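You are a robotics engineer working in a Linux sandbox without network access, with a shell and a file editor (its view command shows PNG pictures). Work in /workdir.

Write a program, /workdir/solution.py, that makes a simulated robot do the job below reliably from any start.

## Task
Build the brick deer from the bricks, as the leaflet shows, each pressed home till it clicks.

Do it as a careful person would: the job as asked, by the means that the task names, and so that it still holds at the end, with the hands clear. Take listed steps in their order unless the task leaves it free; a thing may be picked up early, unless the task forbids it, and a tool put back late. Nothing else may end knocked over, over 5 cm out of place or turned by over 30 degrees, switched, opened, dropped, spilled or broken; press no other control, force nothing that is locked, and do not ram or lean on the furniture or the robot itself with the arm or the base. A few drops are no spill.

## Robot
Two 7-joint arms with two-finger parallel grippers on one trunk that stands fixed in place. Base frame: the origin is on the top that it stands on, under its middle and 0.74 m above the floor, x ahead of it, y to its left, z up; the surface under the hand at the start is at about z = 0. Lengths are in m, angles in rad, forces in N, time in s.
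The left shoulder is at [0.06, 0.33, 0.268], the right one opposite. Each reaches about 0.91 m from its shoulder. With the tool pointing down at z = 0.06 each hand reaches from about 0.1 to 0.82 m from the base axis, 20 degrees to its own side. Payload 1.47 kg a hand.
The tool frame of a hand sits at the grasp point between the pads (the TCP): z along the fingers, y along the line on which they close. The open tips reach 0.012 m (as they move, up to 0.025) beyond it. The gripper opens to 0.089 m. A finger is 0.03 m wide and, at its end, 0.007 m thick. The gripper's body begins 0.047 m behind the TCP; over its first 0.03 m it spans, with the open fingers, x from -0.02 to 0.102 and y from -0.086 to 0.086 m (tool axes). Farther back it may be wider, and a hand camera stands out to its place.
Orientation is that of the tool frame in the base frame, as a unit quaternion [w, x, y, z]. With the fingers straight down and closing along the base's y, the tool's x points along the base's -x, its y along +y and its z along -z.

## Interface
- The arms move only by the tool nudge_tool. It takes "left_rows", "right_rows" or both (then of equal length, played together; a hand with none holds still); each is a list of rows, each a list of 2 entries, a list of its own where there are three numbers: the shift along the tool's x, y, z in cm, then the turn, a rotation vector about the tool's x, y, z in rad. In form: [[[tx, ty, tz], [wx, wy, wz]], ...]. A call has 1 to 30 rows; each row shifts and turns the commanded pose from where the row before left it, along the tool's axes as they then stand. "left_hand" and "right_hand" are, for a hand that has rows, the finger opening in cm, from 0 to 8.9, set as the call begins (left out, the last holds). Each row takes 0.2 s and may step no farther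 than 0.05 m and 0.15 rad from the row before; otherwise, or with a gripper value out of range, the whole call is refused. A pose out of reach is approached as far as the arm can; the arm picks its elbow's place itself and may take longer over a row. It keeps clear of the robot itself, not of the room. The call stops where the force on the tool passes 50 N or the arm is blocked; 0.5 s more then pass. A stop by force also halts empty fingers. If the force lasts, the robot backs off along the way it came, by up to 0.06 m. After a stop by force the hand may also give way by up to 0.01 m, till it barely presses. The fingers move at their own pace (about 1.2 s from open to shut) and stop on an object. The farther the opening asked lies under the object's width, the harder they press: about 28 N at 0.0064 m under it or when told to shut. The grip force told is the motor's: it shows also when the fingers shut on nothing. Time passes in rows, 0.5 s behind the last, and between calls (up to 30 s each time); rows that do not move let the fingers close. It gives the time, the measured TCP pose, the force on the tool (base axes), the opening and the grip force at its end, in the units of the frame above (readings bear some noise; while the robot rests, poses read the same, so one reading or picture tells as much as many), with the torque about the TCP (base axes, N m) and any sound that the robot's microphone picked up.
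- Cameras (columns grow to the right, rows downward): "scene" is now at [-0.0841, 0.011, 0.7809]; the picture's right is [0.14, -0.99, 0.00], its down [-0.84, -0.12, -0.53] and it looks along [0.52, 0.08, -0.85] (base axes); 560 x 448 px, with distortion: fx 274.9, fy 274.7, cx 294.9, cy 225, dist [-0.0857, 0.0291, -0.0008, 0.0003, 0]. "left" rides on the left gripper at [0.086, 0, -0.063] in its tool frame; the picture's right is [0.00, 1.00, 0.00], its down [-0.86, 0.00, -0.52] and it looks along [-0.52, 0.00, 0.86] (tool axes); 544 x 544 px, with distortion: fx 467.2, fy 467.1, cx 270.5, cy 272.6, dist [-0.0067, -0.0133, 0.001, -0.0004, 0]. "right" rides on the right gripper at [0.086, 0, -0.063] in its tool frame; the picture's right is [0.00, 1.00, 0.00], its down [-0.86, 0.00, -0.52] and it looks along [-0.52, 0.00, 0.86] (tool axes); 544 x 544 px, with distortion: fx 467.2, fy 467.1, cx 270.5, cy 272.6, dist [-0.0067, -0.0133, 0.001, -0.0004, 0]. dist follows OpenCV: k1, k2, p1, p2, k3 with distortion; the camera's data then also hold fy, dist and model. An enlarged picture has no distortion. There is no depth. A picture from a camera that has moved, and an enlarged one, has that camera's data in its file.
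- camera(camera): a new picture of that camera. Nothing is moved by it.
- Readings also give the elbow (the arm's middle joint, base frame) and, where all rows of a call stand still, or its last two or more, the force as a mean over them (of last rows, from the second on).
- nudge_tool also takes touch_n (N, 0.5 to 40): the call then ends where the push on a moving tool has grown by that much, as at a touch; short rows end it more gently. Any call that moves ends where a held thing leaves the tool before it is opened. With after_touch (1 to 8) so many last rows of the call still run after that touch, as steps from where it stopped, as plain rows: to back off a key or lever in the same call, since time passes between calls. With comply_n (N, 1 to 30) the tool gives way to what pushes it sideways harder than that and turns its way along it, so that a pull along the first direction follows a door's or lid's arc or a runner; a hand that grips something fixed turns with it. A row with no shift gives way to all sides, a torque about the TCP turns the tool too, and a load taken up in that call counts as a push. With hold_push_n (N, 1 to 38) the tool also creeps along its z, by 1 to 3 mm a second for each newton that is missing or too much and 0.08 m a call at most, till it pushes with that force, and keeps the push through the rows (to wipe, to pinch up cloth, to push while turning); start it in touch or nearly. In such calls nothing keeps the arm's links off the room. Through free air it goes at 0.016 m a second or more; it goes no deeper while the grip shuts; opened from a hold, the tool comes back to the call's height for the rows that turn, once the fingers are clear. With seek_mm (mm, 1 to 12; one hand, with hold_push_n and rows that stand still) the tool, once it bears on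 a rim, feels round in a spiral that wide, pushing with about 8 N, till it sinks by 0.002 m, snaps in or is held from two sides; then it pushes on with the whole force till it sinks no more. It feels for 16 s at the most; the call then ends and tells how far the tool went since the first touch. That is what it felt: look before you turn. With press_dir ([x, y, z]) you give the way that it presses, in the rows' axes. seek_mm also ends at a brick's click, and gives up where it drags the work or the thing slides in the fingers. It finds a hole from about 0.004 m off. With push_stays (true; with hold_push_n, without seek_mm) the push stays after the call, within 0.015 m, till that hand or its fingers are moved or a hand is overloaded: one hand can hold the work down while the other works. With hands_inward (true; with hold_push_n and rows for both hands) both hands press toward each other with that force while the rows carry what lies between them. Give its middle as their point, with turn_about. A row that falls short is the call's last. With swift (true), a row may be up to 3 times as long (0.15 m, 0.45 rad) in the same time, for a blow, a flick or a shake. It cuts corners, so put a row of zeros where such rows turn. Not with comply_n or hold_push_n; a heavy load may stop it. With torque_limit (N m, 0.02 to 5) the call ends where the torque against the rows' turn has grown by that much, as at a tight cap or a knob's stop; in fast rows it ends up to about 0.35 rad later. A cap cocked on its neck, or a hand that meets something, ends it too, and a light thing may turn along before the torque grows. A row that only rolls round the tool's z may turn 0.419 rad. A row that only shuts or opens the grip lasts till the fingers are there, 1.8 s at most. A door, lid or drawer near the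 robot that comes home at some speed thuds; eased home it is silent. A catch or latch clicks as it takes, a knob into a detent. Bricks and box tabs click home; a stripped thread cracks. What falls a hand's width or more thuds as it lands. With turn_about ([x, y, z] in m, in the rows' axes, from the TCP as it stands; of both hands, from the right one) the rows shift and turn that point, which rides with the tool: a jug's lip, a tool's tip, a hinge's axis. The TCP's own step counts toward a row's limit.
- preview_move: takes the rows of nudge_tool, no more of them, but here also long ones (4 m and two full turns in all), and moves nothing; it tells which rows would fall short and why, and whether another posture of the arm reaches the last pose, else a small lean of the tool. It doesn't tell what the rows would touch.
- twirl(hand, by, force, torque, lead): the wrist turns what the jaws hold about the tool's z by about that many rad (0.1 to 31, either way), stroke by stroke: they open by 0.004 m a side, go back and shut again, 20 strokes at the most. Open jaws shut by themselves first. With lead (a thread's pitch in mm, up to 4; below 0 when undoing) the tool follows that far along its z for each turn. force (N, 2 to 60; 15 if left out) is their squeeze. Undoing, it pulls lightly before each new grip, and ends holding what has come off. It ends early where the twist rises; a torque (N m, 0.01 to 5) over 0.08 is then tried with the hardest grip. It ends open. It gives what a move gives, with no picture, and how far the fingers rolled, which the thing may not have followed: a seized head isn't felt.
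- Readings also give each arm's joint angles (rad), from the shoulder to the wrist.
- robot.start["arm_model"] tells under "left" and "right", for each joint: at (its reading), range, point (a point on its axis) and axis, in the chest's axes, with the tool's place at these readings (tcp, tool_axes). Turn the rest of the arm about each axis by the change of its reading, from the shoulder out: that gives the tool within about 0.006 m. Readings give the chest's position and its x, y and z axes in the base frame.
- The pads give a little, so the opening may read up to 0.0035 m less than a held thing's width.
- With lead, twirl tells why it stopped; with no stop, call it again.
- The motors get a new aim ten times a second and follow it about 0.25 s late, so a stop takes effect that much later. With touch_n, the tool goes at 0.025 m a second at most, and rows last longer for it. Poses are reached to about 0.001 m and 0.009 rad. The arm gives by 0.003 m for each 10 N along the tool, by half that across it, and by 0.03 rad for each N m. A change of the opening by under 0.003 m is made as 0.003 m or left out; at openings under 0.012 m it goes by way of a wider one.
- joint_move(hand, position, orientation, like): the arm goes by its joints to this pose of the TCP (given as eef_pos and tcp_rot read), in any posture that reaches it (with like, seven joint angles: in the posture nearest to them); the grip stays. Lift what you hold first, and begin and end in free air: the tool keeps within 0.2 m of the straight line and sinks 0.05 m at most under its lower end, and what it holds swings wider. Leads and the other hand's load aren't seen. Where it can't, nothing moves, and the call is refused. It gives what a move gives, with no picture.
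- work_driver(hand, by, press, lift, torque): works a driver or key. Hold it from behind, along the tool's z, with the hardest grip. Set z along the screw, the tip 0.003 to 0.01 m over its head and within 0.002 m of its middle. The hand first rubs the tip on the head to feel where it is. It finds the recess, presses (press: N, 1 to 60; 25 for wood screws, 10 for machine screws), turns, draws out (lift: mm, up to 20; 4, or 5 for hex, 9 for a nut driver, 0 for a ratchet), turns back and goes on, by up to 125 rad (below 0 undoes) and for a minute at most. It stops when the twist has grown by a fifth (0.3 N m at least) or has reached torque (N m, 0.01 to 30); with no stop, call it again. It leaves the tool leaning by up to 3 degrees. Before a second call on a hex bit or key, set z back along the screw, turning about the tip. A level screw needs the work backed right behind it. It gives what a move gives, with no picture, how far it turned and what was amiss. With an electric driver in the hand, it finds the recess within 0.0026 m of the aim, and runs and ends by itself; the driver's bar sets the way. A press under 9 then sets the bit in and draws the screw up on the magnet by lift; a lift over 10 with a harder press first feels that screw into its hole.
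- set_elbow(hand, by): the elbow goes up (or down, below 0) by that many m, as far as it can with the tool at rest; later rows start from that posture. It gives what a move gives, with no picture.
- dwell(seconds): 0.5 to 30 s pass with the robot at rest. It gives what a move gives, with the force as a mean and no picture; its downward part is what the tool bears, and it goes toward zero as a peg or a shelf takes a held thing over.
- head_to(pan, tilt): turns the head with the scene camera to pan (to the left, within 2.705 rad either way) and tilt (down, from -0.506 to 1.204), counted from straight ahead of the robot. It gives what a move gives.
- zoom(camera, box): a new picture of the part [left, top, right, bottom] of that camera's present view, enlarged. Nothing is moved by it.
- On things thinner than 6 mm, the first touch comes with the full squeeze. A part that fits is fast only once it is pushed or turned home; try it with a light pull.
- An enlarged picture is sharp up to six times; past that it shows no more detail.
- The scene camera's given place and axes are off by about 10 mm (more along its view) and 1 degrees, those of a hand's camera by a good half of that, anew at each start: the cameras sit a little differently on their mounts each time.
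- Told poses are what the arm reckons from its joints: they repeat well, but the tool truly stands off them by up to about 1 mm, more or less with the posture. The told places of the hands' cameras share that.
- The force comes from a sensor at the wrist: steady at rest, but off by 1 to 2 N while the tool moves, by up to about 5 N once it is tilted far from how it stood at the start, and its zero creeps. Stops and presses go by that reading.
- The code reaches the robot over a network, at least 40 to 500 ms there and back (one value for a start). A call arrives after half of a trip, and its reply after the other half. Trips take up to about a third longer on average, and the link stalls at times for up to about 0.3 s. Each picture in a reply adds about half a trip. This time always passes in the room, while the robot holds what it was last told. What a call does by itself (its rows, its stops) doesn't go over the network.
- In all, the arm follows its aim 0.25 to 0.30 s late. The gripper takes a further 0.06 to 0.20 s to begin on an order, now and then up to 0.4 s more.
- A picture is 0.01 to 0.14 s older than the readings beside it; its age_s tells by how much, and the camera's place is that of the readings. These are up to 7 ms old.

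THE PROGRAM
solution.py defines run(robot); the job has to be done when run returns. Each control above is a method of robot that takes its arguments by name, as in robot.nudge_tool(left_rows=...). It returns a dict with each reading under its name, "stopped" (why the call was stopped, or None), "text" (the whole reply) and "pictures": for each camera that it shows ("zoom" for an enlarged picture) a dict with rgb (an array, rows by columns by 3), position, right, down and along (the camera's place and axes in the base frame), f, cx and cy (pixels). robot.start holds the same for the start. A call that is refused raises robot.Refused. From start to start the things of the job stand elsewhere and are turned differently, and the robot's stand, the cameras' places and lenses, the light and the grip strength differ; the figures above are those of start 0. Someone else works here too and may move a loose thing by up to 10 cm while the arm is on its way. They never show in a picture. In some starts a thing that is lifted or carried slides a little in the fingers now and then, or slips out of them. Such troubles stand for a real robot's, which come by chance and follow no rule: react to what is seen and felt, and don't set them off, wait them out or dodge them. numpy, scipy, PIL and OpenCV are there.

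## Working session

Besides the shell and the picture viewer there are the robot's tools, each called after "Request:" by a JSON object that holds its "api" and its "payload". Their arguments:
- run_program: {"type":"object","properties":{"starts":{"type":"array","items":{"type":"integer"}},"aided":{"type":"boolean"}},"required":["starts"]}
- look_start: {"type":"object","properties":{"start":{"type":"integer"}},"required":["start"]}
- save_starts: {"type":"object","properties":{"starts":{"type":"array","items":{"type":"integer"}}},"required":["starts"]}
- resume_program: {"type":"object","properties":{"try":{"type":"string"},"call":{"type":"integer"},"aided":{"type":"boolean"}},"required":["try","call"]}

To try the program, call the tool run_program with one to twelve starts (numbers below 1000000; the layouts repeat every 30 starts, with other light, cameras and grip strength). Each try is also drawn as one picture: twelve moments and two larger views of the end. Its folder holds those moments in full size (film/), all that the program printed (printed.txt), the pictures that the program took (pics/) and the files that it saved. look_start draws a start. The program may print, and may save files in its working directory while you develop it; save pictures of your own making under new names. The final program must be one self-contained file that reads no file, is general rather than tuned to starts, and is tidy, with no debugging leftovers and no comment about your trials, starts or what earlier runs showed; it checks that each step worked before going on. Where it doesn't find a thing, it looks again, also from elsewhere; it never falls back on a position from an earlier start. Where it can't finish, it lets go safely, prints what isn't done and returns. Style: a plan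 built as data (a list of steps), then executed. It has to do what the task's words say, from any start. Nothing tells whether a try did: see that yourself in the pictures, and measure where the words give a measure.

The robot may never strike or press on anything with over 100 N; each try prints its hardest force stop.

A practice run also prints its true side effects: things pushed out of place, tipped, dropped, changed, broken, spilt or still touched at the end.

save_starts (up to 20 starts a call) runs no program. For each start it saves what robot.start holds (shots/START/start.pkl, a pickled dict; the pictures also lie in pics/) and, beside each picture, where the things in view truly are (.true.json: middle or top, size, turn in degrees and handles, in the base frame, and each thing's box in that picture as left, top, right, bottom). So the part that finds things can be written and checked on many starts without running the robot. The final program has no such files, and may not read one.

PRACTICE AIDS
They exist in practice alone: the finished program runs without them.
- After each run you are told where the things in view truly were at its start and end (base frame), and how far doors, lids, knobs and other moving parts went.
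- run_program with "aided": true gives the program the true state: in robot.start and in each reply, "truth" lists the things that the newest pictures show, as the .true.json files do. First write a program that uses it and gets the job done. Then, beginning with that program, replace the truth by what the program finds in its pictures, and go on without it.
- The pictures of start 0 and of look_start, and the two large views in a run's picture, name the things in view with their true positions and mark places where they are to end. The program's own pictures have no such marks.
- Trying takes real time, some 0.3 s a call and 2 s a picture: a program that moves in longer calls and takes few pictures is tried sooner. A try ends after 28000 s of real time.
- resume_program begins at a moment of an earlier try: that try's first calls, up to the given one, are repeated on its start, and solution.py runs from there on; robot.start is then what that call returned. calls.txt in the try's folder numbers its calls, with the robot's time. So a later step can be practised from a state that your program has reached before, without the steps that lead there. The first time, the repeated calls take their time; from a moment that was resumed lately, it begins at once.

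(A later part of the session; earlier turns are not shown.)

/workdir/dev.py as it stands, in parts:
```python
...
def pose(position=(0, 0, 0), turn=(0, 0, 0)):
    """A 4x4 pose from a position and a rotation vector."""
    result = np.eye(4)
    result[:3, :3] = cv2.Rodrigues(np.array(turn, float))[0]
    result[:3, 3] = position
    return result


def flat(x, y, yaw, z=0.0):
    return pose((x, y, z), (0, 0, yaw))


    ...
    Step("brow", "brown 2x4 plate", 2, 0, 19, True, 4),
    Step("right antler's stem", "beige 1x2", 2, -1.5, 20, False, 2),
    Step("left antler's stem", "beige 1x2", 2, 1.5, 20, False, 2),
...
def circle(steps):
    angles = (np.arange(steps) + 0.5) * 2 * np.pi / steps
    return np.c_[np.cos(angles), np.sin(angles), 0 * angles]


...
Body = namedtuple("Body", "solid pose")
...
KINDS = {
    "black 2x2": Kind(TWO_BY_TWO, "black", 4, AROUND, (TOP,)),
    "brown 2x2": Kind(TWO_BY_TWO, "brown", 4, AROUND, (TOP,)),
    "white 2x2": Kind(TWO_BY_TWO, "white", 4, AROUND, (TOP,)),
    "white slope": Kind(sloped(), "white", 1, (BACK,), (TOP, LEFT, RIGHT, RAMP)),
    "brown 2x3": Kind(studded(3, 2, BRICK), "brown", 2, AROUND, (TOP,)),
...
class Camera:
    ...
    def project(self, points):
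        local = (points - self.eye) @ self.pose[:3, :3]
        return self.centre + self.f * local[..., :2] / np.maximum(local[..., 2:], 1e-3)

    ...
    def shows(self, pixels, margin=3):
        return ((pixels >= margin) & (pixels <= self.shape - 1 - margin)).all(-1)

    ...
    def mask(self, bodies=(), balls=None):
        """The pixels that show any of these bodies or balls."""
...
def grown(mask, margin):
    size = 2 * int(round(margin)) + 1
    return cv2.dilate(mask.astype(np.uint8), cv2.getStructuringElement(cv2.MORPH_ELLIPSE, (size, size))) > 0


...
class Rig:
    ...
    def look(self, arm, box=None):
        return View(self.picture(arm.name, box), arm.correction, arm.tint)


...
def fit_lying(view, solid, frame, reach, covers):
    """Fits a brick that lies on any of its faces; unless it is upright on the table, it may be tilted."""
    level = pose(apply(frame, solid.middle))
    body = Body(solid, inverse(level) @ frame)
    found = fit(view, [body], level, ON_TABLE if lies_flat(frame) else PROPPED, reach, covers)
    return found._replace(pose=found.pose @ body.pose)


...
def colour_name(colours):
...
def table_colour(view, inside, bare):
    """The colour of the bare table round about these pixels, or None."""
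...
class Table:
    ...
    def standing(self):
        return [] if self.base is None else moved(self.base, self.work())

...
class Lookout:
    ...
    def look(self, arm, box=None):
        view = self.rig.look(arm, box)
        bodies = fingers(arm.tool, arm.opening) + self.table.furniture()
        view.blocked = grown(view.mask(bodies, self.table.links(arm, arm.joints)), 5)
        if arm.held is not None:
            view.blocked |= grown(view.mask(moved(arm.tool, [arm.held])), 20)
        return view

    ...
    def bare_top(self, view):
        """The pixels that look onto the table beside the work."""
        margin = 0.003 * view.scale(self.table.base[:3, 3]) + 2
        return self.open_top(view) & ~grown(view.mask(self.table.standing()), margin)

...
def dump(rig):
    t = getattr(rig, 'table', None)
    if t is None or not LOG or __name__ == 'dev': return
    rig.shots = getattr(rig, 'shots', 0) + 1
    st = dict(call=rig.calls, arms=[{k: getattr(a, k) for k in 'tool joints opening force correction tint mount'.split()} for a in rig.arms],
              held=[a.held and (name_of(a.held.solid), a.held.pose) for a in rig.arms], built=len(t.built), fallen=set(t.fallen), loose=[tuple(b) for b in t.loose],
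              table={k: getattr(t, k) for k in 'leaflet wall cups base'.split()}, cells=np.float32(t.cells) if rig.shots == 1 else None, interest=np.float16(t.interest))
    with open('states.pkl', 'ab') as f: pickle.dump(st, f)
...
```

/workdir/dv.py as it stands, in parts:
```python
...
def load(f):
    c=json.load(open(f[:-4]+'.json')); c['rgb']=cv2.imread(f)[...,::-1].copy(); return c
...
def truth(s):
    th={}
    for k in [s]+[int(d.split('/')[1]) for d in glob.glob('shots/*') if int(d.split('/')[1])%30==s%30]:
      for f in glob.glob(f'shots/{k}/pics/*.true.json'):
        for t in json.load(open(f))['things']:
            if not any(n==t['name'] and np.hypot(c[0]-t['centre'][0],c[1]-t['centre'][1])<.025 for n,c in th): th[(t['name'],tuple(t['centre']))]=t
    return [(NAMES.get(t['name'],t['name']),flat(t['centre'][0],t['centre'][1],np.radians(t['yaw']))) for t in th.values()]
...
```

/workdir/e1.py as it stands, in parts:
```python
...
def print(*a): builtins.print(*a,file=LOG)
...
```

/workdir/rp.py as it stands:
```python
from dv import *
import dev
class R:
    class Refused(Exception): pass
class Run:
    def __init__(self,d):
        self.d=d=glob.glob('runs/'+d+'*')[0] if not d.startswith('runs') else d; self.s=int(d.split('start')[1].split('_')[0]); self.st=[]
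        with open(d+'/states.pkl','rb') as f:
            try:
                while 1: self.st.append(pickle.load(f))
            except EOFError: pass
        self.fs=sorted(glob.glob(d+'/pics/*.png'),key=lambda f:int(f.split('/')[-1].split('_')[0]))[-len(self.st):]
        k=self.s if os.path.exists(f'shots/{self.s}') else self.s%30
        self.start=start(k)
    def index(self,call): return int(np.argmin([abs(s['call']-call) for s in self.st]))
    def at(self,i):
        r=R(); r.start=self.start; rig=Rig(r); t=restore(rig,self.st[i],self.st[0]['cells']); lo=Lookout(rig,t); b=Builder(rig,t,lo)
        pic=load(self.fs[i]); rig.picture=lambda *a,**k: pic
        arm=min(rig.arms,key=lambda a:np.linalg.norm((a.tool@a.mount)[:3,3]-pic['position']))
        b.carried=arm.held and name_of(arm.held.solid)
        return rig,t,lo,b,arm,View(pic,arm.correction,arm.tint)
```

```bash
cd /workdir && awk '/STEP neck/{f=1} f' runs/035_start128/log.txt | grep -v "press\|  at " | cut -c1-190 | head -60; echo ...; tail -30 runs/035_start128/log.txt | cut -c1-190
```

```text
STEP neck call 408
 take brown 2x2 right [182.22 296.7   -0.19  -0.01   0.    48.98] (0, 0, -1) to None lean -0.0 0.032 1.85
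  travel left 1 0.02 [0.05 0.05]
  travel right 2 0.01 [0.0044 0.0054]
  survey right 1 0 known 7 green 0.0
  moved by [-0.16 -0.05 -0.05] from survey [ 0.66 -0.12 -0.01]
  gripped 0.0 [  0.54   0.08 -53.01  -0.07   0.15   0.09] [-0.1 -0.1  0.4]
SETBACK the brick is not in the right hand
STEP neck call 419
  LOST at [183.1  296.7   85.4  168.43 -63.16   0.18] 0.0
  travel right 1 0.03 [0.05 0.05]
  survey right 1 1 known 7 green 0.0
 take brown 2x2 right [183.33 296.85  -0.12   0.    -0.    49.07] (0, 0, -1) to None lean 0.0 0.032 1.75
  travel right 1 0.01 [0.0064 0.0064]
  survey right 1 0 known 7 green 0.0
  moved by [-0.07 -0.04 -0.08] from survey [-0.25  0.56 -0.08]
  gripped 0.0 [  0.    -0.23 -52.83  -0.11   0.04  -0.04] [-0.5  0.1  0.2]
SETBACK the brick is not in the right hand
STEP neck call 433
  LOST at [182.9  297.2   85.3  168.51 -62.95   0.  ] 0.0
  travel right 1 0.01 [0.05 0.05]
  survey right 1 1 known 7 green 0.0
 take brown 2x2 right [182.43 296.59  -0.06   0.01   0.01  48.99] (0, 0, -1) to None lean 0.0 0.032 2.02
  travel right 1 0.0 [0.0058 0.0056]
  survey right 1 0 known 7 green 0.0
  moved by [-0.05  0.22 -0.16] from survey [0.51 0.16 0.03]
  gripped 0.0 [ -0.27   0.08 -53.87   0.11  -0.04   0.13] [-0.6  0.1  0.2]
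SETBACK the brick is not in the right hand
STEP neck call 445
  LOST at [ 182.4   297.2    86.4  -168.43   63.16   -0.  ] 0.0
  travel right 1 0.04 [0.0421 0.0416]
  survey right 1 0 known 7 green 0.0
 take brown 2x2 right [182.62 296.59  -0.1   -0.     0.01  49.21] (0, 0, -1) to None lean -0.0 0.032 2.54
  travel right 1 0.01 [0.0057 0.0057]
  survey right 1 0 known 7 green 0.0
  moved by [-0.08  0.04 -0.01] from survey [ 0.41  0.24 -0.23]
  gripped 0.0 [  0.35   0.56 -53.41   0.11  -0.04  -0.31] [-0.4 -0.2 -0.1]
SETBACK the brick is not in the right hand
STEP neck call 457
  LOST at [ 182.6   296.4    85.9  -168.65   62.57   -0.  ] 0.0
  travel right 1 0.02 [0.05 0.05]
  survey right 1 0 known 6 green 0.0
  travel right 1 0.12 [0.0398 0.0404]
  survey right 2 1 known 7 green 0.0
 take brown 2x2 right [182.18 297.17  -0.02   0.01   0.    48.97] (0, 0, -1) to None lean 0.0 0.032 2.1
  travel right 2 0.01 [0.0052 0.0053]
  survey right 1 0 known 7 green 0.0
  moved by [ 0.32  0.06 -0.05] from survey [ 0.49 -0.51 -0.  ]
  gripped 0.0 [ -0.86   0.36 -53.03  -0.03   0.25   0.08] [-0.2 -0.2  0. ]
SETBACK the brick is not in the right hand
STEP neck call 472
  LOST at [182.   297.5   85.6  168.43 -63.16   0.36] 0.0
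  travel right 1 0.05 [0.019  0.0201]
  survey right 1 1 known 7 green 0.0
 take brown 2x2 right [183.12 296.55  -0.1    0.01   0.    49.  ] (0, 0, -1) to None lean 0.0 0.032 2.08
  travel right 1 0.02 [0.0059 0.0063]
  survey right 1 0 known 7 green 0.0
  moved by [ 0.37 -0.08 -0.02] from survey [ 0.08  0.46 -0.04]
  gripped 0.0 [  0.23  -0.31 -52.81  -0.08  -0.21   0.18] [-0.3  0.  -0.1]
SETBACK the brick is not in the right hand
...
  travel right 2 0.01 [0.05 0.05]
  travel left 1 0.01 [0.05 0.05]
  survey left 0 1 known 6 green 0.0
  travel left 1 0.04 [0.05 0.05]
  survey left 2 3 known 7 green 0.0
 take brown 2x2 right [183.63 295.82   0.02   0.     0.    49.32] (0, 0, -1) to None lean -0.0 0.032 5.59
  travel left 1 0.01 [0.05 0.05]
  travel right 2 0.05 [0.007  0.0068]
  survey right 1 0 known 7 green 0.0
  moved by [ 1.12 -0.42  0.12] from survey [ 0.42  1.41 -0.39]
  gripped 0.0 [ -0.38   0.39 -25.7    0.17  -0.19   0.04] [-0.2  0.1  0.3]
SETBACK the brick is not in the right hand
STEP neck call 623
  LOST at [ 182.3   297.     58.3  -168.32   63.12    0.18] 0.0
  travel right 1 0.01 [0.0406 0.0403]
  survey right 0 1 known 6 green 0.0
  travel right 2 0.01 [0.05 0.05]
  travel left 1 0.02 [0.05 0.05]
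  survey left 2 4 known 7 green 0.0
 take brown 2x2 right [180.98 296.76  -0.     0.01   0.    49.48] (0, 0, -1) to None lean -0.0 0.032 5.51
  travel left 1 0.06 [0.05 0.05]
REFUSED [ 0.45   0.37   0.567  1.546 -0.18   1.557  1.944] [ 0.8662  0.8315  0.7637  1.3711 -0.5882  1.1709  2.4004]
REFUSED [ 0.684  0.667  0.693  1.449 -0.417  1.203  2.29 ] [ 0.8662  0.8315  0.7637  1.3711 -0.5882  1.1709  2.4004]
REFUSED [ 0.724  0.702  0.696  1.241 -0.403  1.248  2.217] [ 0.8662  0.8315  0.7637  1.3711 -0.5882  1.1709  2.4004]
REFUSED [ 0.712  0.822  0.75   1.312 -0.501  0.991  2.302] [ 0.8662  0.8315  0.7637  1.3711 -0.5882  1.1709  2.4004]
REFUSED [ 0.723  0.784  0.759  1.251 -0.466  1.075  2.285] [ 0.8662  0.8315  0.7637  1.3711 -0.5882  1.1709  2.4004]
REFUSED [ 0.731  0.728  0.738  1.29  -0.469  1.309  2.417] [ 0.8662  0.8315  0.7637  1.3711 -0.5882  1.1709  2.4004]
SETBACK there is no clear way for the right arm
STEP taking the hands away call 642
  travel right 1 0.02 [0.05 0.05]
```

```bash
cd /workdir && awk '/STEP chest/{f=1} f' runs/035_start122/log.txt | cut -c1-170 | sed -n 26,50p; grep -n "take\|gone\|lay " runs/035_start122/log.txt | cut -c1-150; sed -n 412,422p runs/035_start128/calls.txt | cut -c1-260; cat t36.py t37.py
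```

```text
  travel right 1 0.01 [0.05 0.05]
  survey right 2 0 known 8 green 0.0
  travel right 1 0.06 [0.05 0.05]
  travel left 1 0.07 [0.0489 0.0489]
  survey left 2 2 known 8 green 0.0
  travel left 1 0.01 [0.0322 0.0318]
  travel right 1 0.02 [0.05 0.05]
  survey right 2 0 known 8 green 0.0
  travel right 1 0.0 [0.05 0.05]
  travel left 1 0.0 [0.05 0.05]
  survey left 0 1 known 8 green 0.0
SETBACK there is no place to look from
STEP chest call 349
SETBACK there is no place to look from
STEP chest call 349
SETBACK there is no place to look from
STEP chest call 349
  travel left 1 0.02 [0.05 0.05]
  survey left 2 0 known 8 green 0.0
SETBACK there is no place to look from
STEP chest call 351
SETBACK there is no place to look from
STEP chest call 351
SETBACK there is no place to look from
STEP chest call 351
26: take black 2x2 left [366.35 126.91   0.01   0.     0.    40.34] (0, 0, -1) to None lean 0.0 0.032 0.0
65: take black 2x2 right [ 768.49 -127.97    0.01   -0.     -0.     26.24] (0, 0, -1) to (0, 0, -1) lean 0.25 0.032 0.31
70: lay [ 384.49  150.73    0.      0.      0.   -180.  ] (0, 0, -1) 0.25
76: take black 2x2 right [ 384.49  150.73    0.      0.      0.   -180.  ] (0, 0, -1) to None lean 0.0 0.032 0.0
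122: take brown 2x2 left [441.71  82.63  -0.08   0.    -0.02  15.7 ] (0, 0, -1) to None lean -0.0 0.032 0.0
159: take brown 2x2 right [287.11  49.26  -0.13   0.     0.    70.69] (0, 0, -1) to None lean -0.0 0.032 0.0
196: take brown 2x6 left [560.3   28.3   -0.02   0.01   0.03 152.02] (0, 0, -1) to None lean -0.0 0.032 0.0
234: take white slope right [345.25  66.     0.06   0.01  -0.01  85.45] (0, 0, -1) to None lean -0.0 0.032 0.0
412 641.4 s joint_move
413 643.6 s joint_move
414 643.7 s camera
415 646.0 s nudge_tool
416 646.1 s zoom
417 647.0 s nudge_tool
418 647.9 s nudge_tool
419 649.8 s nudge_tool
420 651.2 s nudge_tool
421 652.8 s nudge_tool
422 658.0 s joint_move
from rp import *
import dev
def seen_at(d,P,a,b_):
    r=Run(d); out=[]
    for i,s in enumerate(r.st):
        if a<=s['call']<=b_:
            rig,t,lo,b,arm,view=r.at(i); u=view.project(np.array(P)); 
            if view.shows(u[None],10)[0] and (np.array(P)-view.eye)@view.pose[:3,2]>0:
                out.append((i,s['call'],np.linalg.norm(view.eye-P).round(2),view,u,t.interest[t.near(np.array(P),.025)].max().round(3),t.interest.sum().round(1)))
    return r,out
if __name__=='__main__':
    r,out=seen_at('runs/'+sys.argv[1],eval(sys.argv[2]),int(sys.argv[3]),int(sys.argv[4])); ims=[]
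    for i,c,dist,view,u,it,tot in out:
        print(i,c,dist,u.round(),it,tot); im=np.pad(canvas(view,1),((80,80),(80,80),(0,0))); x,y=u.astype(int); im=cv2.resize(im[y:y+160,x:x+160],(240,240)).copy(); cv2.putText(im,str(c),(2,14),0,.5,(0,255,255)); ims.append(im)
    ims=ims[:18]+[ims[0]*0]*(-len(ims[:18])%6); cv2.imwrite('/tmp/a.png',np.vstack([np.hstack(ims[k:k+6]) for k in range(0,len(ims),6)]))
from rp import *
import dev
r=Run('runs/'+sys.argv[1]); ims=[]
calls=[int(x) for x in sys.argv[2:]]
for c,c2 in zip(calls,calls[1:]):
    rig,t,lo,b,arm,view=r.at(r.index(c)); im=np.full((520,520,3),255,np.uint8)
    P=lambda p:(int(260-p[1]*400),int(440-p[0]*400))
    for p,v in zip(t.cells,t.interest):
        g=int(255*(1-min(v,1)**.5)); x,y=P(p); cv2.rectangle(im,(x-4,y-4),(x+4,y+4),(g,g,230),-1)
    for body in t.standing()[:1]+t.furniture():
        cv2.polylines(im,[cv2.convexHull(np.array([P(p) for p in apply(body.pose,body.solid.hull)]))],True,(0,150,0),1)
    for k in range(r.index(c),r.index(c2)):
        v=r.at(k)[-1]; cv2.circle(im,P(v.ground(v.centre)),4,(255,0,0),-1)
    cv2.putText(im,f'{c} sum {t.interest.sum():.0f}',(2,14),0,.5,(0,0,0)); ims.append(im)
cv2.imwrite('/tmp/a.png',np.hstack(ims))
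```

```bash
cd /workdir && python3 t36.py 035_start122 "(0.396,0.009,0.012)" 0 370; cp /tmp/a.png /tmp/a1.png; python3 t37.py 035_start122 298 320 349 360; cp /tmp/a.png /tmp/a2.png; ls runs/035_start128 | head
```

```text
0 7 0.27 [525. 526.] 2.029 475.1
1 8 0.27 [525. 526.] 2.029 475.1
4 17 0.36 [289.  36.] 2.029 475.1
5 18 0.36 [289.  36.] 2.029 475.1
6 20 0.36 [ 88. 430.] 2.029 475.1
9 27 0.4 [306. 273.] 2.029 475.1
12 40 0.32 [ 39. 460.] 1.0 237.9
13 41 0.32 [107. 442.] 1.0 237.9
16 65 0.32 [107. 445.] 0.859 240.1
21 89 0.28 [295. 474.] 0.738 167.0
29 138 0.24 [399. 337.] 0.4 150.8
30 140 0.2 [502. 448.] 1.0 140.5
31 146 0.33 [ 48. 419.] 1.0 140.5
32 147 0.33 [113. 413.] 1.0 140.5
35 172 0.33 [112. 414.] 1.0 140.8
43 218 0.3 [443. 436.] 0.859 111.6
50 260 0.22 [400. 352.] 0.738 94.7
51 262 0.18 [511. 498.] 0.4 93.9
60 312 0.46 [ 77. 104.] 0.4 41.2
61 317 0.47 [ 48. 265.] 0.071 28.3
62 319 0.9 [282. 224.] 0.064 25.8
63 321 0.42 [369. 360.] 0.1 96.5
64 325 0.48 [278. 513.] 0.16 72.6
69 344 0.56 [189. 511.] 0.034 41.4
74 359 0.38 [293. 142.] 0.031 18.6
75 361 0.45 [106. 440.] 0.003 17.9
76 363 0.42 [500.  84.] 0.16 19.4
calls.txt
film
film.png
log.txt
pics
printed.txt
solution.py
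states.pkl
```

View /tmp/a1.png

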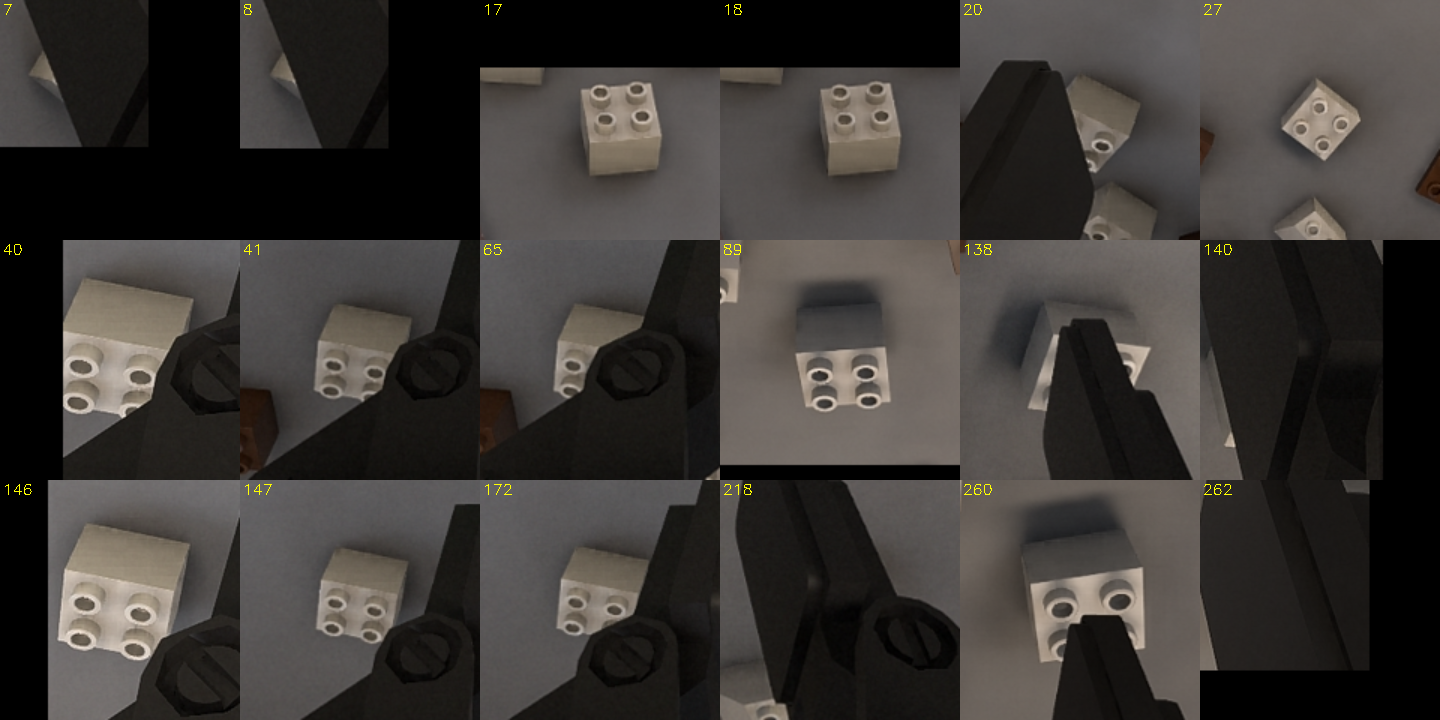

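View /tmp/a2.png

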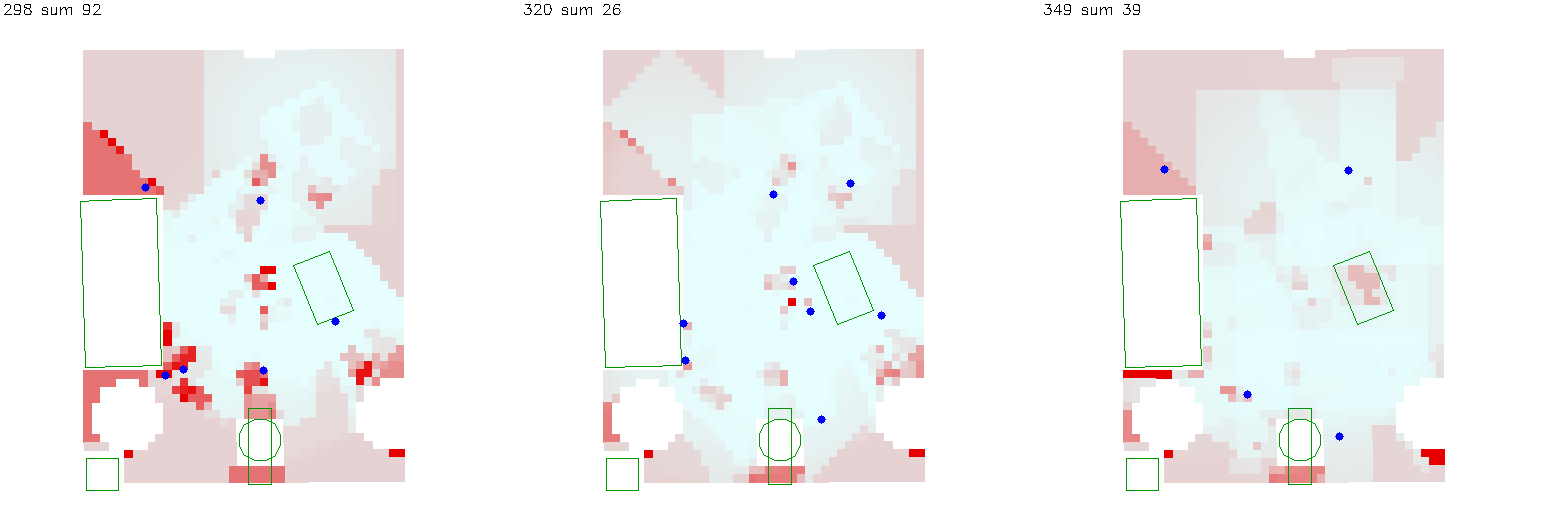

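```bash
cd /workdir && cat src/55_bricks.py
```

```text
# ---------------------------------------------------------------- finding loose bricks

SHAPES = {kind.solid: kind.symmetry for kind in KINDS.values()}
KIND_NAMES = {(kind.solid, kind.colour): name for name, kind in KINDS.items()}
LEVEL = (0.002, 0.002, 0.002, 1e-5, 1e-5, 0.03)
ON_TABLE = (0.004, 0.004, 0.0004, 0.002, 0.002, 0.12)
PROPPED = (0.004, 0.004, 0.001, 0.06, 0.06, 0.12)
TILTS = np.array(list(itertools.product((0, -1, 1), (0, -1, 1), (0, -0.5, 0.5))))


def lies_flat(frame):
    """Whether a brick in this pose is upright on the table."""
    return frame[2, 2] > 0.999 and abs(frame[2, 3]) < 0.003


def fit_lying(view, solid, frame, reach, covers):
    """Fits a brick that lies on any of its faces; unless it is upright on the table, it may be tilted."""
    level = pose(apply(frame, solid.middle))
    body = Body(solid, inverse(level) @ frame)
    found = fit(view, [body], level, ON_TABLE if lies_flat(frame) else PROPPED, reach, covers)
    return found._replace(pose=found.pose @ body.pose)


def main_directions(view, pixels):
    """The likeliest directions on the table, up to a quarter turn, of the edges at these pixels."""
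    xx, xy, yy = view.tensor[pixels[:, 1], pixels[:, 0]].T
    angle = np.arctan2(2 * xy, xx - yy) / 2
    along = view.ground(pixels + np.c_[-np.sin(angle), np.cos(angle)], 0.015) - view.ground(pixels, 0.015)
    yaws = np.arctan2(along[:, 1], along[:, 0])
    weights = np.minimum(np.sqrt(xx + yy), 12 * view.noise) ** 2
    trials = np.radians(np.arange(90))
    votes = np.exp(6 * (np.cos(4 * (yaws - trials[:, None])) - 1)) @ weights
    peaks = np.flatnonzero((votes >= np.roll(votes, 1)) & (votes > np.roll(votes, -1)) & (votes > 0.55 * votes.max()))
    return trials[peaks[np.argsort(-votes[peaks])][:2]]


def slide_into(view, solid, frame, blob):
    """Slides a solid's outline about inside a blob's bounds: the best merit and the pose that has it."""
    scale = view.scale(frame[:3, 3])
    corners = view.project(apply(frame, solid.hull))
    low = blob.min(0) - corners.min(0) - 0.005 * scale
    high = blob.max(0) - corners.max(0) + 0.005 * scale
    if (high < low).any():
        return -np.inf, frame
    step = max(1.5, 0.0012 * scale)
    shifts = np.dstack(np.meshgrid(*map(np.arange, low, high + step, (step, step)))).reshape(-1, 2)
    lines = outline(view, [Body(solid, np.eye(4))], frame)
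    placed = apply(frame, lines.points[::2])
    normals = view.normals(placed, lines.tangents[::2] @ frame[:3, :3].T)
    strength = view.edge_strength(view.project(placed) + shifts[:, None], normals) ** 2
    merits = (strength / (strength + 20) - 0.25).sum(1)
    middle = apply(frame, solid.middle)
    return merits.max(), pose(view.ground(view.project(middle) + shifts[merits.argmax()], middle[2]) - middle) @ frame


def propped_up(view, solid, frame, floor):
    """Tilts a pose, in ever finer steps, to where it fits best: the brick may lean on something or lie on it."""
    for step in (0.3, 0.2, 0.1, 0.05):
        bounds = view.project(apply(frame, solid.hull))
        trials = [grounded(solid, tipped(solid, frame, step * turn), floor) for turn in TILTS]
        frame = max((slide_into(view, solid, trial, bounds) for trial in trials), key=lambda pair: pair[0])[1]
    return frame


def merit(found):
    return (found.agrees - 0.3).sum()


def clearly_better(other, found):
    return merit(other) > merit(found) + 0.15 * abs(merit(found)) + 2


def convincing(found):
    """Whether a loose brick's fit is good enough; a tumbled one has more poses that may fit by chance."""
    return found.support > (0.42 if lies_flat(found.pose) else 0.56)


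def colour_name(colours):
    red, green, blue = colours.T
    warmth = (red - blue) / (red + blue + 0.1)
    yellowness = (green - blue) / (green + blue + 0.1) - (red - green) / (red + green + 0.1)
    if np.median(warmth) > 0.1:
        return "beige" if yellowness.mean() > 0.042 else "brown"
    if np.percentile(red + green + blue, 15) > 3 * 0.62:
        return "white"
    return "brown" if np.percentile(warmth, 75) > 0.15 else "black"


def colours_of(view, body, background):
    """The colours that a brick may have, judged against the table's; a fallen one may show shaded parts."""
    colours = view.smooth[~grown(~view.mask([body]), 1.5) & ~view.blocked] / background
    if len(colours) < 20:
        return []
    lit = colours[colours.sum(1) >= np.percentile(colours.sum(1), 65)]
    return [colour_name(colours)] if lies_flat(body.pose) else [colour_name(lit), colour_name(colours)]


def table_colour(view, inside, bare):
    """The colour of the bare table round about these pixels, or None."""
    scale = view.scale(view.ground(np.argwhere(inside).mean(0)[::-1]))
    distance = cv2.distanceTransform(np.uint8(~inside), cv2.DIST_L2, 3) / scale
    for reach in (0.014, 0.08):
        around = bare & (distance > 0.004) & (distance < reach)
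        if around.sum() > 30:
            return np.median(view.smooth[around], axis=0) + 1
    return None


def likely_bricks(view, table, blob, background):
    """The likeliest kinds and poses for a brick in a blob; only a kind that has been dropped may be tumbled."""
    placings = table.placings(view.ground(blob.mean(0), 0.012), main_directions(view, blob))
    guesses = [(*slide_into(view, solid, frame, blob), solid) for solid, frame in placings]
    guesses = sorted((guess for guess in guesses if guess[0] > 0), key=lambda guess: -guess[0])
    result, wanted = [], 4 + len(guesses) // 8
    for value, frame, solid in guesses[:2 * wanted]:
        if len(result) < wanted and value > 0.3 * guesses[0][0]:
            names = [KIND_NAMES.get((solid, colour)) for colour in colours_of(view, Body(solid, frame), background)]
            names = [name for name in names if table.steps_for(name) and (name in table.fallen or lies_flat(frame))]
            result += [(name, frame) for name in names[:1]]
    return result


def explain(view, table, blob, background):
    """The kind of brick and the fit that explain most of a blob's edges, or None."""

    def best_fit(guesses):
        fits = [(name, fit_lying(view, KINDS[name].solid, frame, NEAR_EDGE, table.standing())) for name, frame in guesses]
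        return max(fits, key=lambda pair: merit(pair[1]), default=None)

    guesses = likely_bricks(view, table, blob, background)
    best = best_fit(guesses)
    if best is None:
        return None
    best = best_fit((best[0], best[1].pose @ pose((shift, 0, 0))) for shift in (0, -PITCH, PITCH))
    if best[1].support > 0.75 or np.linalg.norm(best[1].pose[:3, 3] - view.eye) > 0.35:
        return best
    fallen = [guess for guess in guesses if guess[0] in table.fallen][:4]
    other = best_fit((name, propped_up(view, KINDS[name].solid, frame, floor))
                     for name, frame in fallen for floor in (0, BASE_TOP))
    return other if other is not None and clearly_better(other[1], best[1]) else best


def perch_guesses(view, table, kind):
    """The likeliest poses, each with its floor, for a brick that lies on studs of the work that the view fails to show."""
    solid, guesses = KINDS[kind].solid, []
    work = fit(view, table.work(), table.base, LEVEL, 0.004)
    rims = apply(table.base, work.outline.points)
    for studs in table.ledges():
        own = (np.linalg.norm(rims - studs[:, None], axis=2) < STUD_RADIUS + 0.0003) & (work.outline.ranks == STUD_RIM)
        log("   ledge", round(studs[0, 2], 3), (own @ work.agrees / np.maximum(own.sum(1), 1)).round(2), own.sum(1))  #dev
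        missing = studs[(own.sum(1) > 5) & (own @ work.agrees < 0.4 * own.sum(1))]
        if len(missing):
            about = missing[:, None] + (solid.size.max() / 2 + 0.012) * circle(8) + (0, 0, BRICK / 2)
            bounds, floor = view.project(about.reshape(-1, 3)), studs[0, 2]
            rests = [rest for yaw in np.arange(15) * np.pi / 30 for rest in lying_poses(kind, missing.mean(0), yaw)]
            guesses += [(*slide_into(view, solid, raised(rest, floor), bounds), floor) for rest in rests]
    return [guess[1:] for guess in sorted(guesses, key=lambda guess: -guess[0])[:5] if guess[0] > 0]


def find_perched(view, table, kind):
    """The pose of a fallen brick of this kind that may have stayed on top of the work, or None."""
    solid, guesses = KINDS[kind].solid, perch_guesses(view, table, kind)
    if not guesses:
        return None
    tilted = [propped_up(view, solid, frame, floor - sunk) for frame, floor in guesses for sunk in (0, STUD_HEIGHT)]
    level, other = (max((fit_lying(view, solid, frame, NEAR_EDGE, table.standing()) for frame in frames), key=merit)
                    for frames in ([frame for frame, _ in guesses], tilted))
    log("   perched", p6(inverse(table.base) @ level.pose), round(level.support, 2), p6(inverse(table.base) @ other.pose), round(other.support, 2))  #dev
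    return (other if clearly_better(other, level) else level).pose


def sharp_edges(view):
    """The pixels on edges that are sharper than a shadow's."""
    ridges = cv2.morphologyEx(view.slope, cv2.MORPH_TOPHAT, cv2.getStructuringElement(cv2.MORPH_ELLIPSE, (7, 7)))
    return ridges > 2.5 * view.noise + 0.006 * view.smooth.mean(2)


def off_green(view, table):
    """The pixels where something that is not part of the work covers the base plate."""
    scale = view.scale(table.base[:3, 3])
    green = ~grown(~grown(view.greenness() > 0.07, 0.003 * scale), 0.003 * scale)
    covered = view.mask(table.standing()[:1]) & ~green & ~grown(view.mask(table.standing()[1:]), 0.003 * scale + 2)
    return grown(~grown(~covered, 0.003 * scale), 0.003 * scale) & ~view.blocked


def find_bricks(view, table, bare, covering):
    """The loose bricks that the view shows wholly, as (kind, fit), and the blobs that are left unexplained.

    bare: the pixels that look onto the open table; covering: those where something lies on the base plate.
    """
    scale = view.scale(view.ground(view.centre))
    edges = bare & sharp_edges(view) | covering
    busy = binary_fill_holes(~grown(~grown(edges, 0.004 * scale), 0.004 * scale)) & (bare | grown(covering, 0.006 * scale))
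    bare = bare & ~grown(busy, 0.004 * scale)
    least = (0.009 * scale) ** 2
    waiting, found, left = blobs(busy, least), [], []
    while waiting:
        blob = waiting.pop()
        whole = np.zeros_like(busy)
        whole[blob[:, 1], blob[:, 0]] = True
        background, best = table_colour(view, whole, bare), None
        if background is not None and np.ptp(view.ground(blob), axis=0).max() < 0.22:
            best = explain(view, table, blob, background)
        if best is None or not convincing(best[1]):
            left.append(blob)
            continue
        body = Body(KINDS[best[0]].solid, best[1].pose)
        halo = grown(view.mask([body]), 0.003 * view.scale(body.pose[:3, 3]) + 1)
        rest = blobs(whole & ~halo, least)
        cut = not view.clear(np.argwhere(grown(whole, 0.002 * scale))[:, ::-1]).all()
        may_be_longer = cut and rest and KINDS[best[0]].colour in ("brown", "beige")
        if may_be_longer or view.clear(np.argwhere(halo)[:, ::-1]).mean() < 0.98 or (whole & halo).sum() < 0.5 * halo.sum():
            left.append(blob)
        else:
            found.append(best)
            waiting += rest
    return found, left
```

```bash
cd /workdir && cat > t39.py <<'E'
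# colour features at a true brick pose in all views of a run
from rp import *
import dev
def feats(view,body,bg):
    c=view.smooth[~grown(~view.mask([body]),1.5)&~view.blocked]/bg
    r,g,b=c.T; w=(r-b)/(r+b+.1); y=(g-b)/(g+b+.1)-(r-g)/(r+g+.1)
    return len(c),np.median(w).round(3),y.mean().round(3),(np.percentile(c.sum(1),[15,50,85])/3).round(2),colour_name(c)
r=Run('runs/035_start122')
for c in (27,89,147,312,317,321,325,359,361):
    rig,t,lo,b,arm,view=r.at(r.index(c)); 
    if t.base is None: continue
    view=lo.look(arm); bare=lo.bare_top(view)
    for kind,fr in (('white 2x2',flat(.396,.009,np.radians(-173))),('white slope',flat(.345,.065,np.radians(85))),('beige 1x2',flat(.592,-.146,np.radians(-52))),('beige 1x2',flat(.206,.192,np.radians(115)))):
        if not view.shows(view.project(fr[:3,3])[None],20)[0]: continue
        f=fit_lying(view,KINDS[kind].solid,fr,.004,t.standing()); body=Body(KINDS[kind].solid,f.pose)
        bg=table_colour(view,view.mask([body]),bare)
        if bg is not None: print(c,arm.name,arm.tint.round(2),kind,round(f.support,2),bg.round(),*feats(view,body,bg))
E
python3 t39.py 2>&1 | tail -30; grep -n "calibrated" runs/035_start122/log.txt
```

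```text
89 right [1.02 1.   0.99] white slope 0.83 [109. 102.  96.] 3251 -0.008 0.001 [0.73 1.1  1.33] white
147 left [1.03 0.99 0.97] white 2x2 0.88 [83. 84. 86.] 633 0.1 0.042 [0.98 1.11 1.18] brown
Traceback (most recent call last):
  File "/workdir/t39.py", line 17, in <module>
    if bg is not None: print(c,arm.name,arm.tint.round(2),kind,round(f.support,2),bg.round(),*feats(view,body,bg))
                                                                                              ~~~~~^^^^^^^^^^^^^^
  File "/workdir/t39.py", line 7, in feats
    return len(c),np.median(w).round(3),y.mean().round(3),(np.percentile(c.sum(1),[15,50,85])/3).round(2),colour_name(c)
                                                           ~~~~~~~~~~~~~^^^^^^^^^^^^^^^^^^^^^
IndexError: index -1 is out of bounds for axis 0 with size 0
10:calibrated left [ -4.2    7.3  -13.36  -0.58  -0.5   -0.41] [ 383.11 -161.08    0.      0.      0.     21.75] 0.4 [1.0341 0.9932 0.9727]
19:calibrated right [-2.29 -1.73  3.43  0.3  -0.51 -0.56] [ 384.28 -159.31    0.      0.      0.     22.  ] 0.3 [1.0177 0.9965 0.9859]
```

```bash
cd /workdir && nproc && cat dv.py | head -40; ls shots/0; python3 -c "
import json;d=json.load(open('shots/2/pics/000_scene.true.json'));print(str(d)[:900])"; grep -n "KINDS = " -A14 src/20_solids.py
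```

```text
2
import json,pickle,glob,sys,time
from dev import *
np.set_printoptions(precision=4,suppress=True,linewidth=170)
def load(f):
    c=json.load(open(f[:-4]+'.json')); c['rgb']=cv2.imread(f)[...,::-1].copy(); return c
def drawfit(img,view,ft,sc=1):
    uv=view.project(apply(ft.pose,ft.outline.points))
    for (u,v),a in zip(uv,ft.agrees):
        cv2.circle(img,(int(((u+.5)*sc-.5)*16),int(((v+.5)*sc-.5)*16)),16,(0,255,255) if a>0.4 else (0,0,255),-1,cv2.LINE_AA,4)
def canvas(view,sc=1): return cv2.resize(view.rgb[...,::-1],None,fx=sc,fy=sc,interpolation=cv2.INTER_CUBIC)
def grid(ims,n,f='/tmp/a.png'):
    ims=list(ims)
    while len(ims)%n: ims.append(ims[0]*0)
    cv2.imwrite(f,np.vstack([np.hstack(ims[i:i+n]) for i in range(0,len(ims),n)]))
def p6(T): return np.r_[T[:3,3]*1000,np.degrees(turn_of(T))].round(2)
NAMES={'black two-by-two brick':'black 2x2','brown two-by-two brick':'brown 2x2','white two-by-two brick':'white 2x2','white two-by-two sloped brick':'white slope','brown two-by-three brick':'brown 2x3','brown two-by-six brick':'brown 2x6','brown two-by-four building plate':'brown 2x4 plate','beige one-by-two brick':'beige 1x2','beige one-by-four building plate':'beige 1x4 plate','green base plate':'base'}
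def truth(s):
    th={}
    for k in [s]+[int(d.split('/')[1]) for d in glob.glob('shots/*') if int(d.split('/')[1])%30==s%30]:
      for f in glob.glob(f'shots/{k}/pics/*.true.json'):
        for t in json.load(open(f))['things']:
            if not any(n==t['name'] and np.hypot(c[0]-t['centre'][0],c[1]-t['centre'][1])<.025 for n,c in th): th[(t['name'],tuple(t['centre']))]=t
    return [(NAMES.get(t['name'],t['name']),flat(t['centre'][0],t['centre'][1],np.radians(t['yaw']))) for t in th.values()]
def start(s): return pickle.load(open(f'shots/{s}/start.pkl','rb'))
def blocked_of(st,v,pad=0.018):
    balls=[head_post(st['head pan, tilt'][0])[1]]
    for n in ('left','right'):
        a=Arm(n,st); c,r=a.balls(a.joints[None],a.opening); balls.append(np.c_[c[0],r+pad])
    return v.ball_mask(np.vstack(balls))
def true_room(s):
    L=dict(truth(s))['leaflet']@flat(0,0,np.pi/2)
    yaw=np.round(yaw_of(L)/(np.pi/4))*np.pi/4
    return L,flat(L[0,3],L[1,3],yaw)@pose((0.12,0,0))
def rundata(d):
    s=int(d.split('start')[1]); st=start(s); fs=sorted(glob.glob(d+'/pics/*.png'))[3:]
    return s,st,fs
pics
start.pkl
{'time_s': 0.0, 'things': [{'name': 'green base plate', 'centre': [0.383, -0.16, 0.005], 'size': [0.16, 0.096, 0.011], 'yaw': -158.0, 'tilt': 0, 'foot_top_z': [0.0, 0.011], 'box': [325, 201, 376, 252]}, {'name': 'black two-by-two brick', 'centre': [0.767, -0.128, 0.012], 'size': [0.032, 0.032, 0.023], 'yaw': -64.0, 'tilt': 0, 'foot_top_z': [0.0, 0.023], 'box': [326, 133, 338, 145]}, {'name': 'black two-by-two brick', 'centre': [0.365, 0.126, 0.012], 'size': [0.032, 0.032, 0.023], 'yaw': -140.0, 'tilt': 0, 'foot_top_z': [0.0, 0.023], 'box': [253, 222, 267, 238]}, {'name': 'brown two-by-two brick', 'centre': [0.441, 0.082, 0.012], 'size': [0.032, 0.032, 0.023], 'yaw': 16.0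, 'tilt': 0, 'foot_top_z': [0.0, 0.023], 'box': [268, 203, 281, 216]}, {'name': 'brown two-by-two brick', 'centre': [0.286, 0.051, 0.012], 'size': [0.032, 0.032, 0.023], 'yaw': 71.0, 'tilt': 0, 'foot_top_z': [0.0, 0.023],
103:KINDS = {
104-    "black 2x2": Kind(TWO_BY_TWO, "black", 4, AROUND, (TOP,)),
105-    "brown 2x2": Kind(TWO_BY_TWO, "brown", 4, AROUND, (TOP,)),
106-    "white 2x2": Kind(TWO_BY_TWO, "white", 4, AROUND, (TOP,)),
107-    "white slope": Kind(sloped(), "white", 1, (BACK,), (TOP, LEFT, RIGHT, RAMP)),
108-    "brown 2x3": Kind(studded(3, 2, BRICK), "brown", 2, AROUND, (TOP,)),
109-    "brown 2x6": Kind(studded(6, 2, BRICK), "brown", 2, (FRONT, BACK), (TOP, LEFT)),
110-    "brown 2x4 plate": Kind(studded(4, 2, PLATE), "brown", 2, (LEFT, RIGHT), (TOP,)),
111-    "beige 1x2": Kind(studded(2, 1, BRICK), "beige", 2, AROUND, (TOP,)),
112-    "beige 1x4 plate": Kind(studded(4, 1, PLATE), "beige", 2, (LEFT, RIGHT), (TOP, STUD_RIMS)),
113-}
114-
115-
116-def alike(kind, frame):
117-    """The poses in which a brick looks the same as in this one."""
```

```bash
cd /workdir && cat > t40.py <<'E'
# colour samples of truly placed bricks in the survey views of runs -> /tmp/col_*.pkl
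from rp import *
import dev, multiprocessing as mp
cv2.setNumThreads(1)
def one(d):
    out=[]
    try: r=Run(d)
    except Exception as e: return out
    tr=[(k,f) for k,f in truth(r.s%30) if k in KINDS]
    n=0
    for i,s in enumerate(r.st):
        if s['call']<25 or s['table']['base'] is None or 'zoom' in r.fs[i] or 'scene' in r.fs[i]: continue
        if i%2: continue
        rig,t,lo,b,arm,view=r.at(i)
        cands=[(k,f) for k,f in tr if view.shows(view.project(f[:3,3])[None],25)[0] and 0.1<(f[:3,3]-view.eye)@view.pose[:3,2]<.55]
        if not cands: continue
        view=lo.look(arm); bare=lo.bare_top(view)
        for k,fr in cands:
            body=Body(KINDS[k].solid,fr); m=view.mask([body])
            if m.sum()<100 or view.blocked[m].mean()>.05 or not bare[m].all(): continue
            f=fit_lying(view,KINDS[k].solid,fr,.003,t.standing())
            if f.support<.55: continue
            body=Body(KINDS[k].solid,f.pose); m=view.mask([body]); bg=table_colour(view,m,bare)
            if bg is None: continue
            c=view.smooth[~grown(~m,1.5)&~view.blocked]/bg
            if len(c)<20: continue
            out.append((d,s['call'],k,f.support,np.linalg.norm(fr[:3,3]-view.eye),bg,np.float16(c[np.linspace(0,len(c)-1,min(len(c),400)).astype(int)])))
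    return out
if __name__=='__main__':
    ds=sorted(d for p in sys.argv[1:] for d in glob.glob(f'runs/{p}_start*'))
    with mp.Pool(2) as P: res=P.map(one,ds,1)
    pickle.dump([x for r in res for x in r],open('col_'+'_'.join(sys.argv[1:])+'.pkl','wb')); print(sum(map(len,res)))
E
export OMP_NUM_THREADS=1 OPENBLAS_NUM_THREADS=1; time python3 t40.py 035 029 028
```

```text
1118
real	1m20.586s
user	2m33.118s
sys	0m1.570s
```

```bash
cd /workdir && cat > t41.py <<'E'
from dv import *
from collections import defaultdict
D=pickle.load(open('col_035_029_028.pkl','rb'))
F=defaultdict(list); bad=[]
for d,call,k,sup,dist,bg,c in D:
    c=np.float32(c); r,g,b=c.T; w=(r-b)/(r+b+.1); y=(g-b)/(g+b+.1)-(r-g)/(r+g+.1)
    f=[np.median(w),np.percentile(w,75),y.mean(),*(np.percentile(c.sum(1),[15,50,85])/3),np.percentile(b,15),np.median(b),np.percentile(b,85)]
    F[KINDS[k].colour].append(f)
    if colour_name(c)!=KINDS[k].colour: bad.append((d,call,k,colour_name(c),np.round(f,2),round(dist,2)))
print('medw w75 yel L15 L50 L85 b15 b50 b85')
for k,v in F.items():
    v=np.array(v); print(k,len(v)); 
    for p in (0,2,50,98,100): print('  ',p,np.percentile(v,p,axis=0).round(3))
for b in bad: print(*b)
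im=np.full((600,1200,3),255,np.uint8); col={'black':(0,0,0),'white':(255,100,0),'beige':(0,200,200),'brown':(0,0,200)}
for k,v in F.items():
    for f in v:
        cv2.circle(im,(int(100+f[0]*700),int(590-f[4]*350)),2,col[k],-1); cv2.circle(im,(int(700+f[0]*700),int(400-f[2]*1500)),2,col[k],-1)
for w in np.arange(-.1,.7,.1):
    for o in (100,700): cv2.putText(im,f'{w:.1f}',(int(o+w*700)-10,595),0,.4,(0,0,0))
for l in np.arange(0,1.7,.2): cv2.putText(im,f'{l:.1f}',(0,int(590-l*350)),0,.4,(0,0,0))
for l in np.arange(-.1,.26,.05): cv2.putText(im,f'{l:.2f}',(590,int(400-l*1500)),0,.4,(0,0,0))
cv2.imwrite('/tmp/a.png',im)
E
python3 t41.py
```

```text
medw w75 yel L15 L50 L85 b15 b50 b85
black 80
   0 [-0.06  -0.017 -0.016  0.084  0.147  0.215  0.072  0.133  0.191]
   2 [-0.039 -0.004 -0.013  0.116  0.173  0.25   0.098  0.166  0.235]
   50 [0.033 0.049 0.    0.208 0.301 0.396 0.202 0.291 0.386]
   98 [0.077 0.107 0.011 0.307 0.576 0.86  0.3   0.564 0.88 ]
   100 [0.095 0.113 0.014 0.32  0.606 0.873 0.317 0.619 0.903]
brown 387
   0 [ 0.078  0.114 -0.07   0.136  0.189  0.369  0.052  0.103  0.188]
   2 [ 0.139  0.208 -0.052  0.177  0.281  0.414  0.087  0.15   0.252]
   50 [ 0.343  0.387 -0.017  0.322  0.471  0.565  0.185  0.293  0.406]
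   98 [0.465 0.52  0.026 0.452 0.695 1.019 0.316 0.572 0.957]
   100 [0.547 0.594 0.055 0.507 0.842 1.141 0.437 0.776 1.047]
white 136
   0 [-0.001  0.006  0.007  0.571  0.688  1.038  0.546  0.642  1.006]
   2 [0.006 0.015 0.009 0.662 0.944 1.441 0.626 0.895 1.372]
   50 [0.037 0.044 0.016 1.098 1.606 1.806 1.017 1.54  1.739]
   98 [0.066 0.086 0.022 1.628 2.01  2.142 1.553 1.934 2.038]
   100 [0.095 0.099 0.026 1.667 2.059 2.225 1.584 1.946 2.115]
beige 515
   0 [0.141 0.152 0.035 0.356 0.573 0.877 0.256 0.429 0.67 ]
   2 [0.155 0.176 0.071 0.494 0.707 1.106 0.363 0.498 0.849]
   50 [0.212 0.233 0.093 0.768 1.13  1.34  0.564 0.861 1.046]
   98 [0.256 0.285 0.106 1.139 1.339 1.509 0.846 1.026 1.249]
   100 [0.32  0.333 0.114 1.249 1.448 1.676 0.95  1.114 1.444]
runs/028_start84 277 white slope black [0.05 0.05 0.02 0.62 0.69 1.04 0.58 0.64 1.01] 0.14
runs/029_start100 285 beige 1x4 plate brown [0.21 0.24 0.03 0.36 0.62 0.92 0.26 0.48 0.75] 0.54
runs/029_start92 31 white 2x2 black [0.03 0.03 0.02 0.57 0.95 1.65 0.55 0.91 1.61] 0.26
runs/029_start92 426 brown 2x4 plate black [ 0.08  0.11 -0.02  0.51  0.84  1.06  0.44  0.78  1.  ] 0.5
runs/035_start125 44 brown 2x2 beige [0.55 0.59 0.05 0.27 0.39 0.52 0.09 0.15 0.31] 0.22
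runs/035_start125 396 brown 2x2 beige [0.53 0.57 0.05 0.35 0.4  0.51 0.12 0.16 0.3 ] 0.42
```

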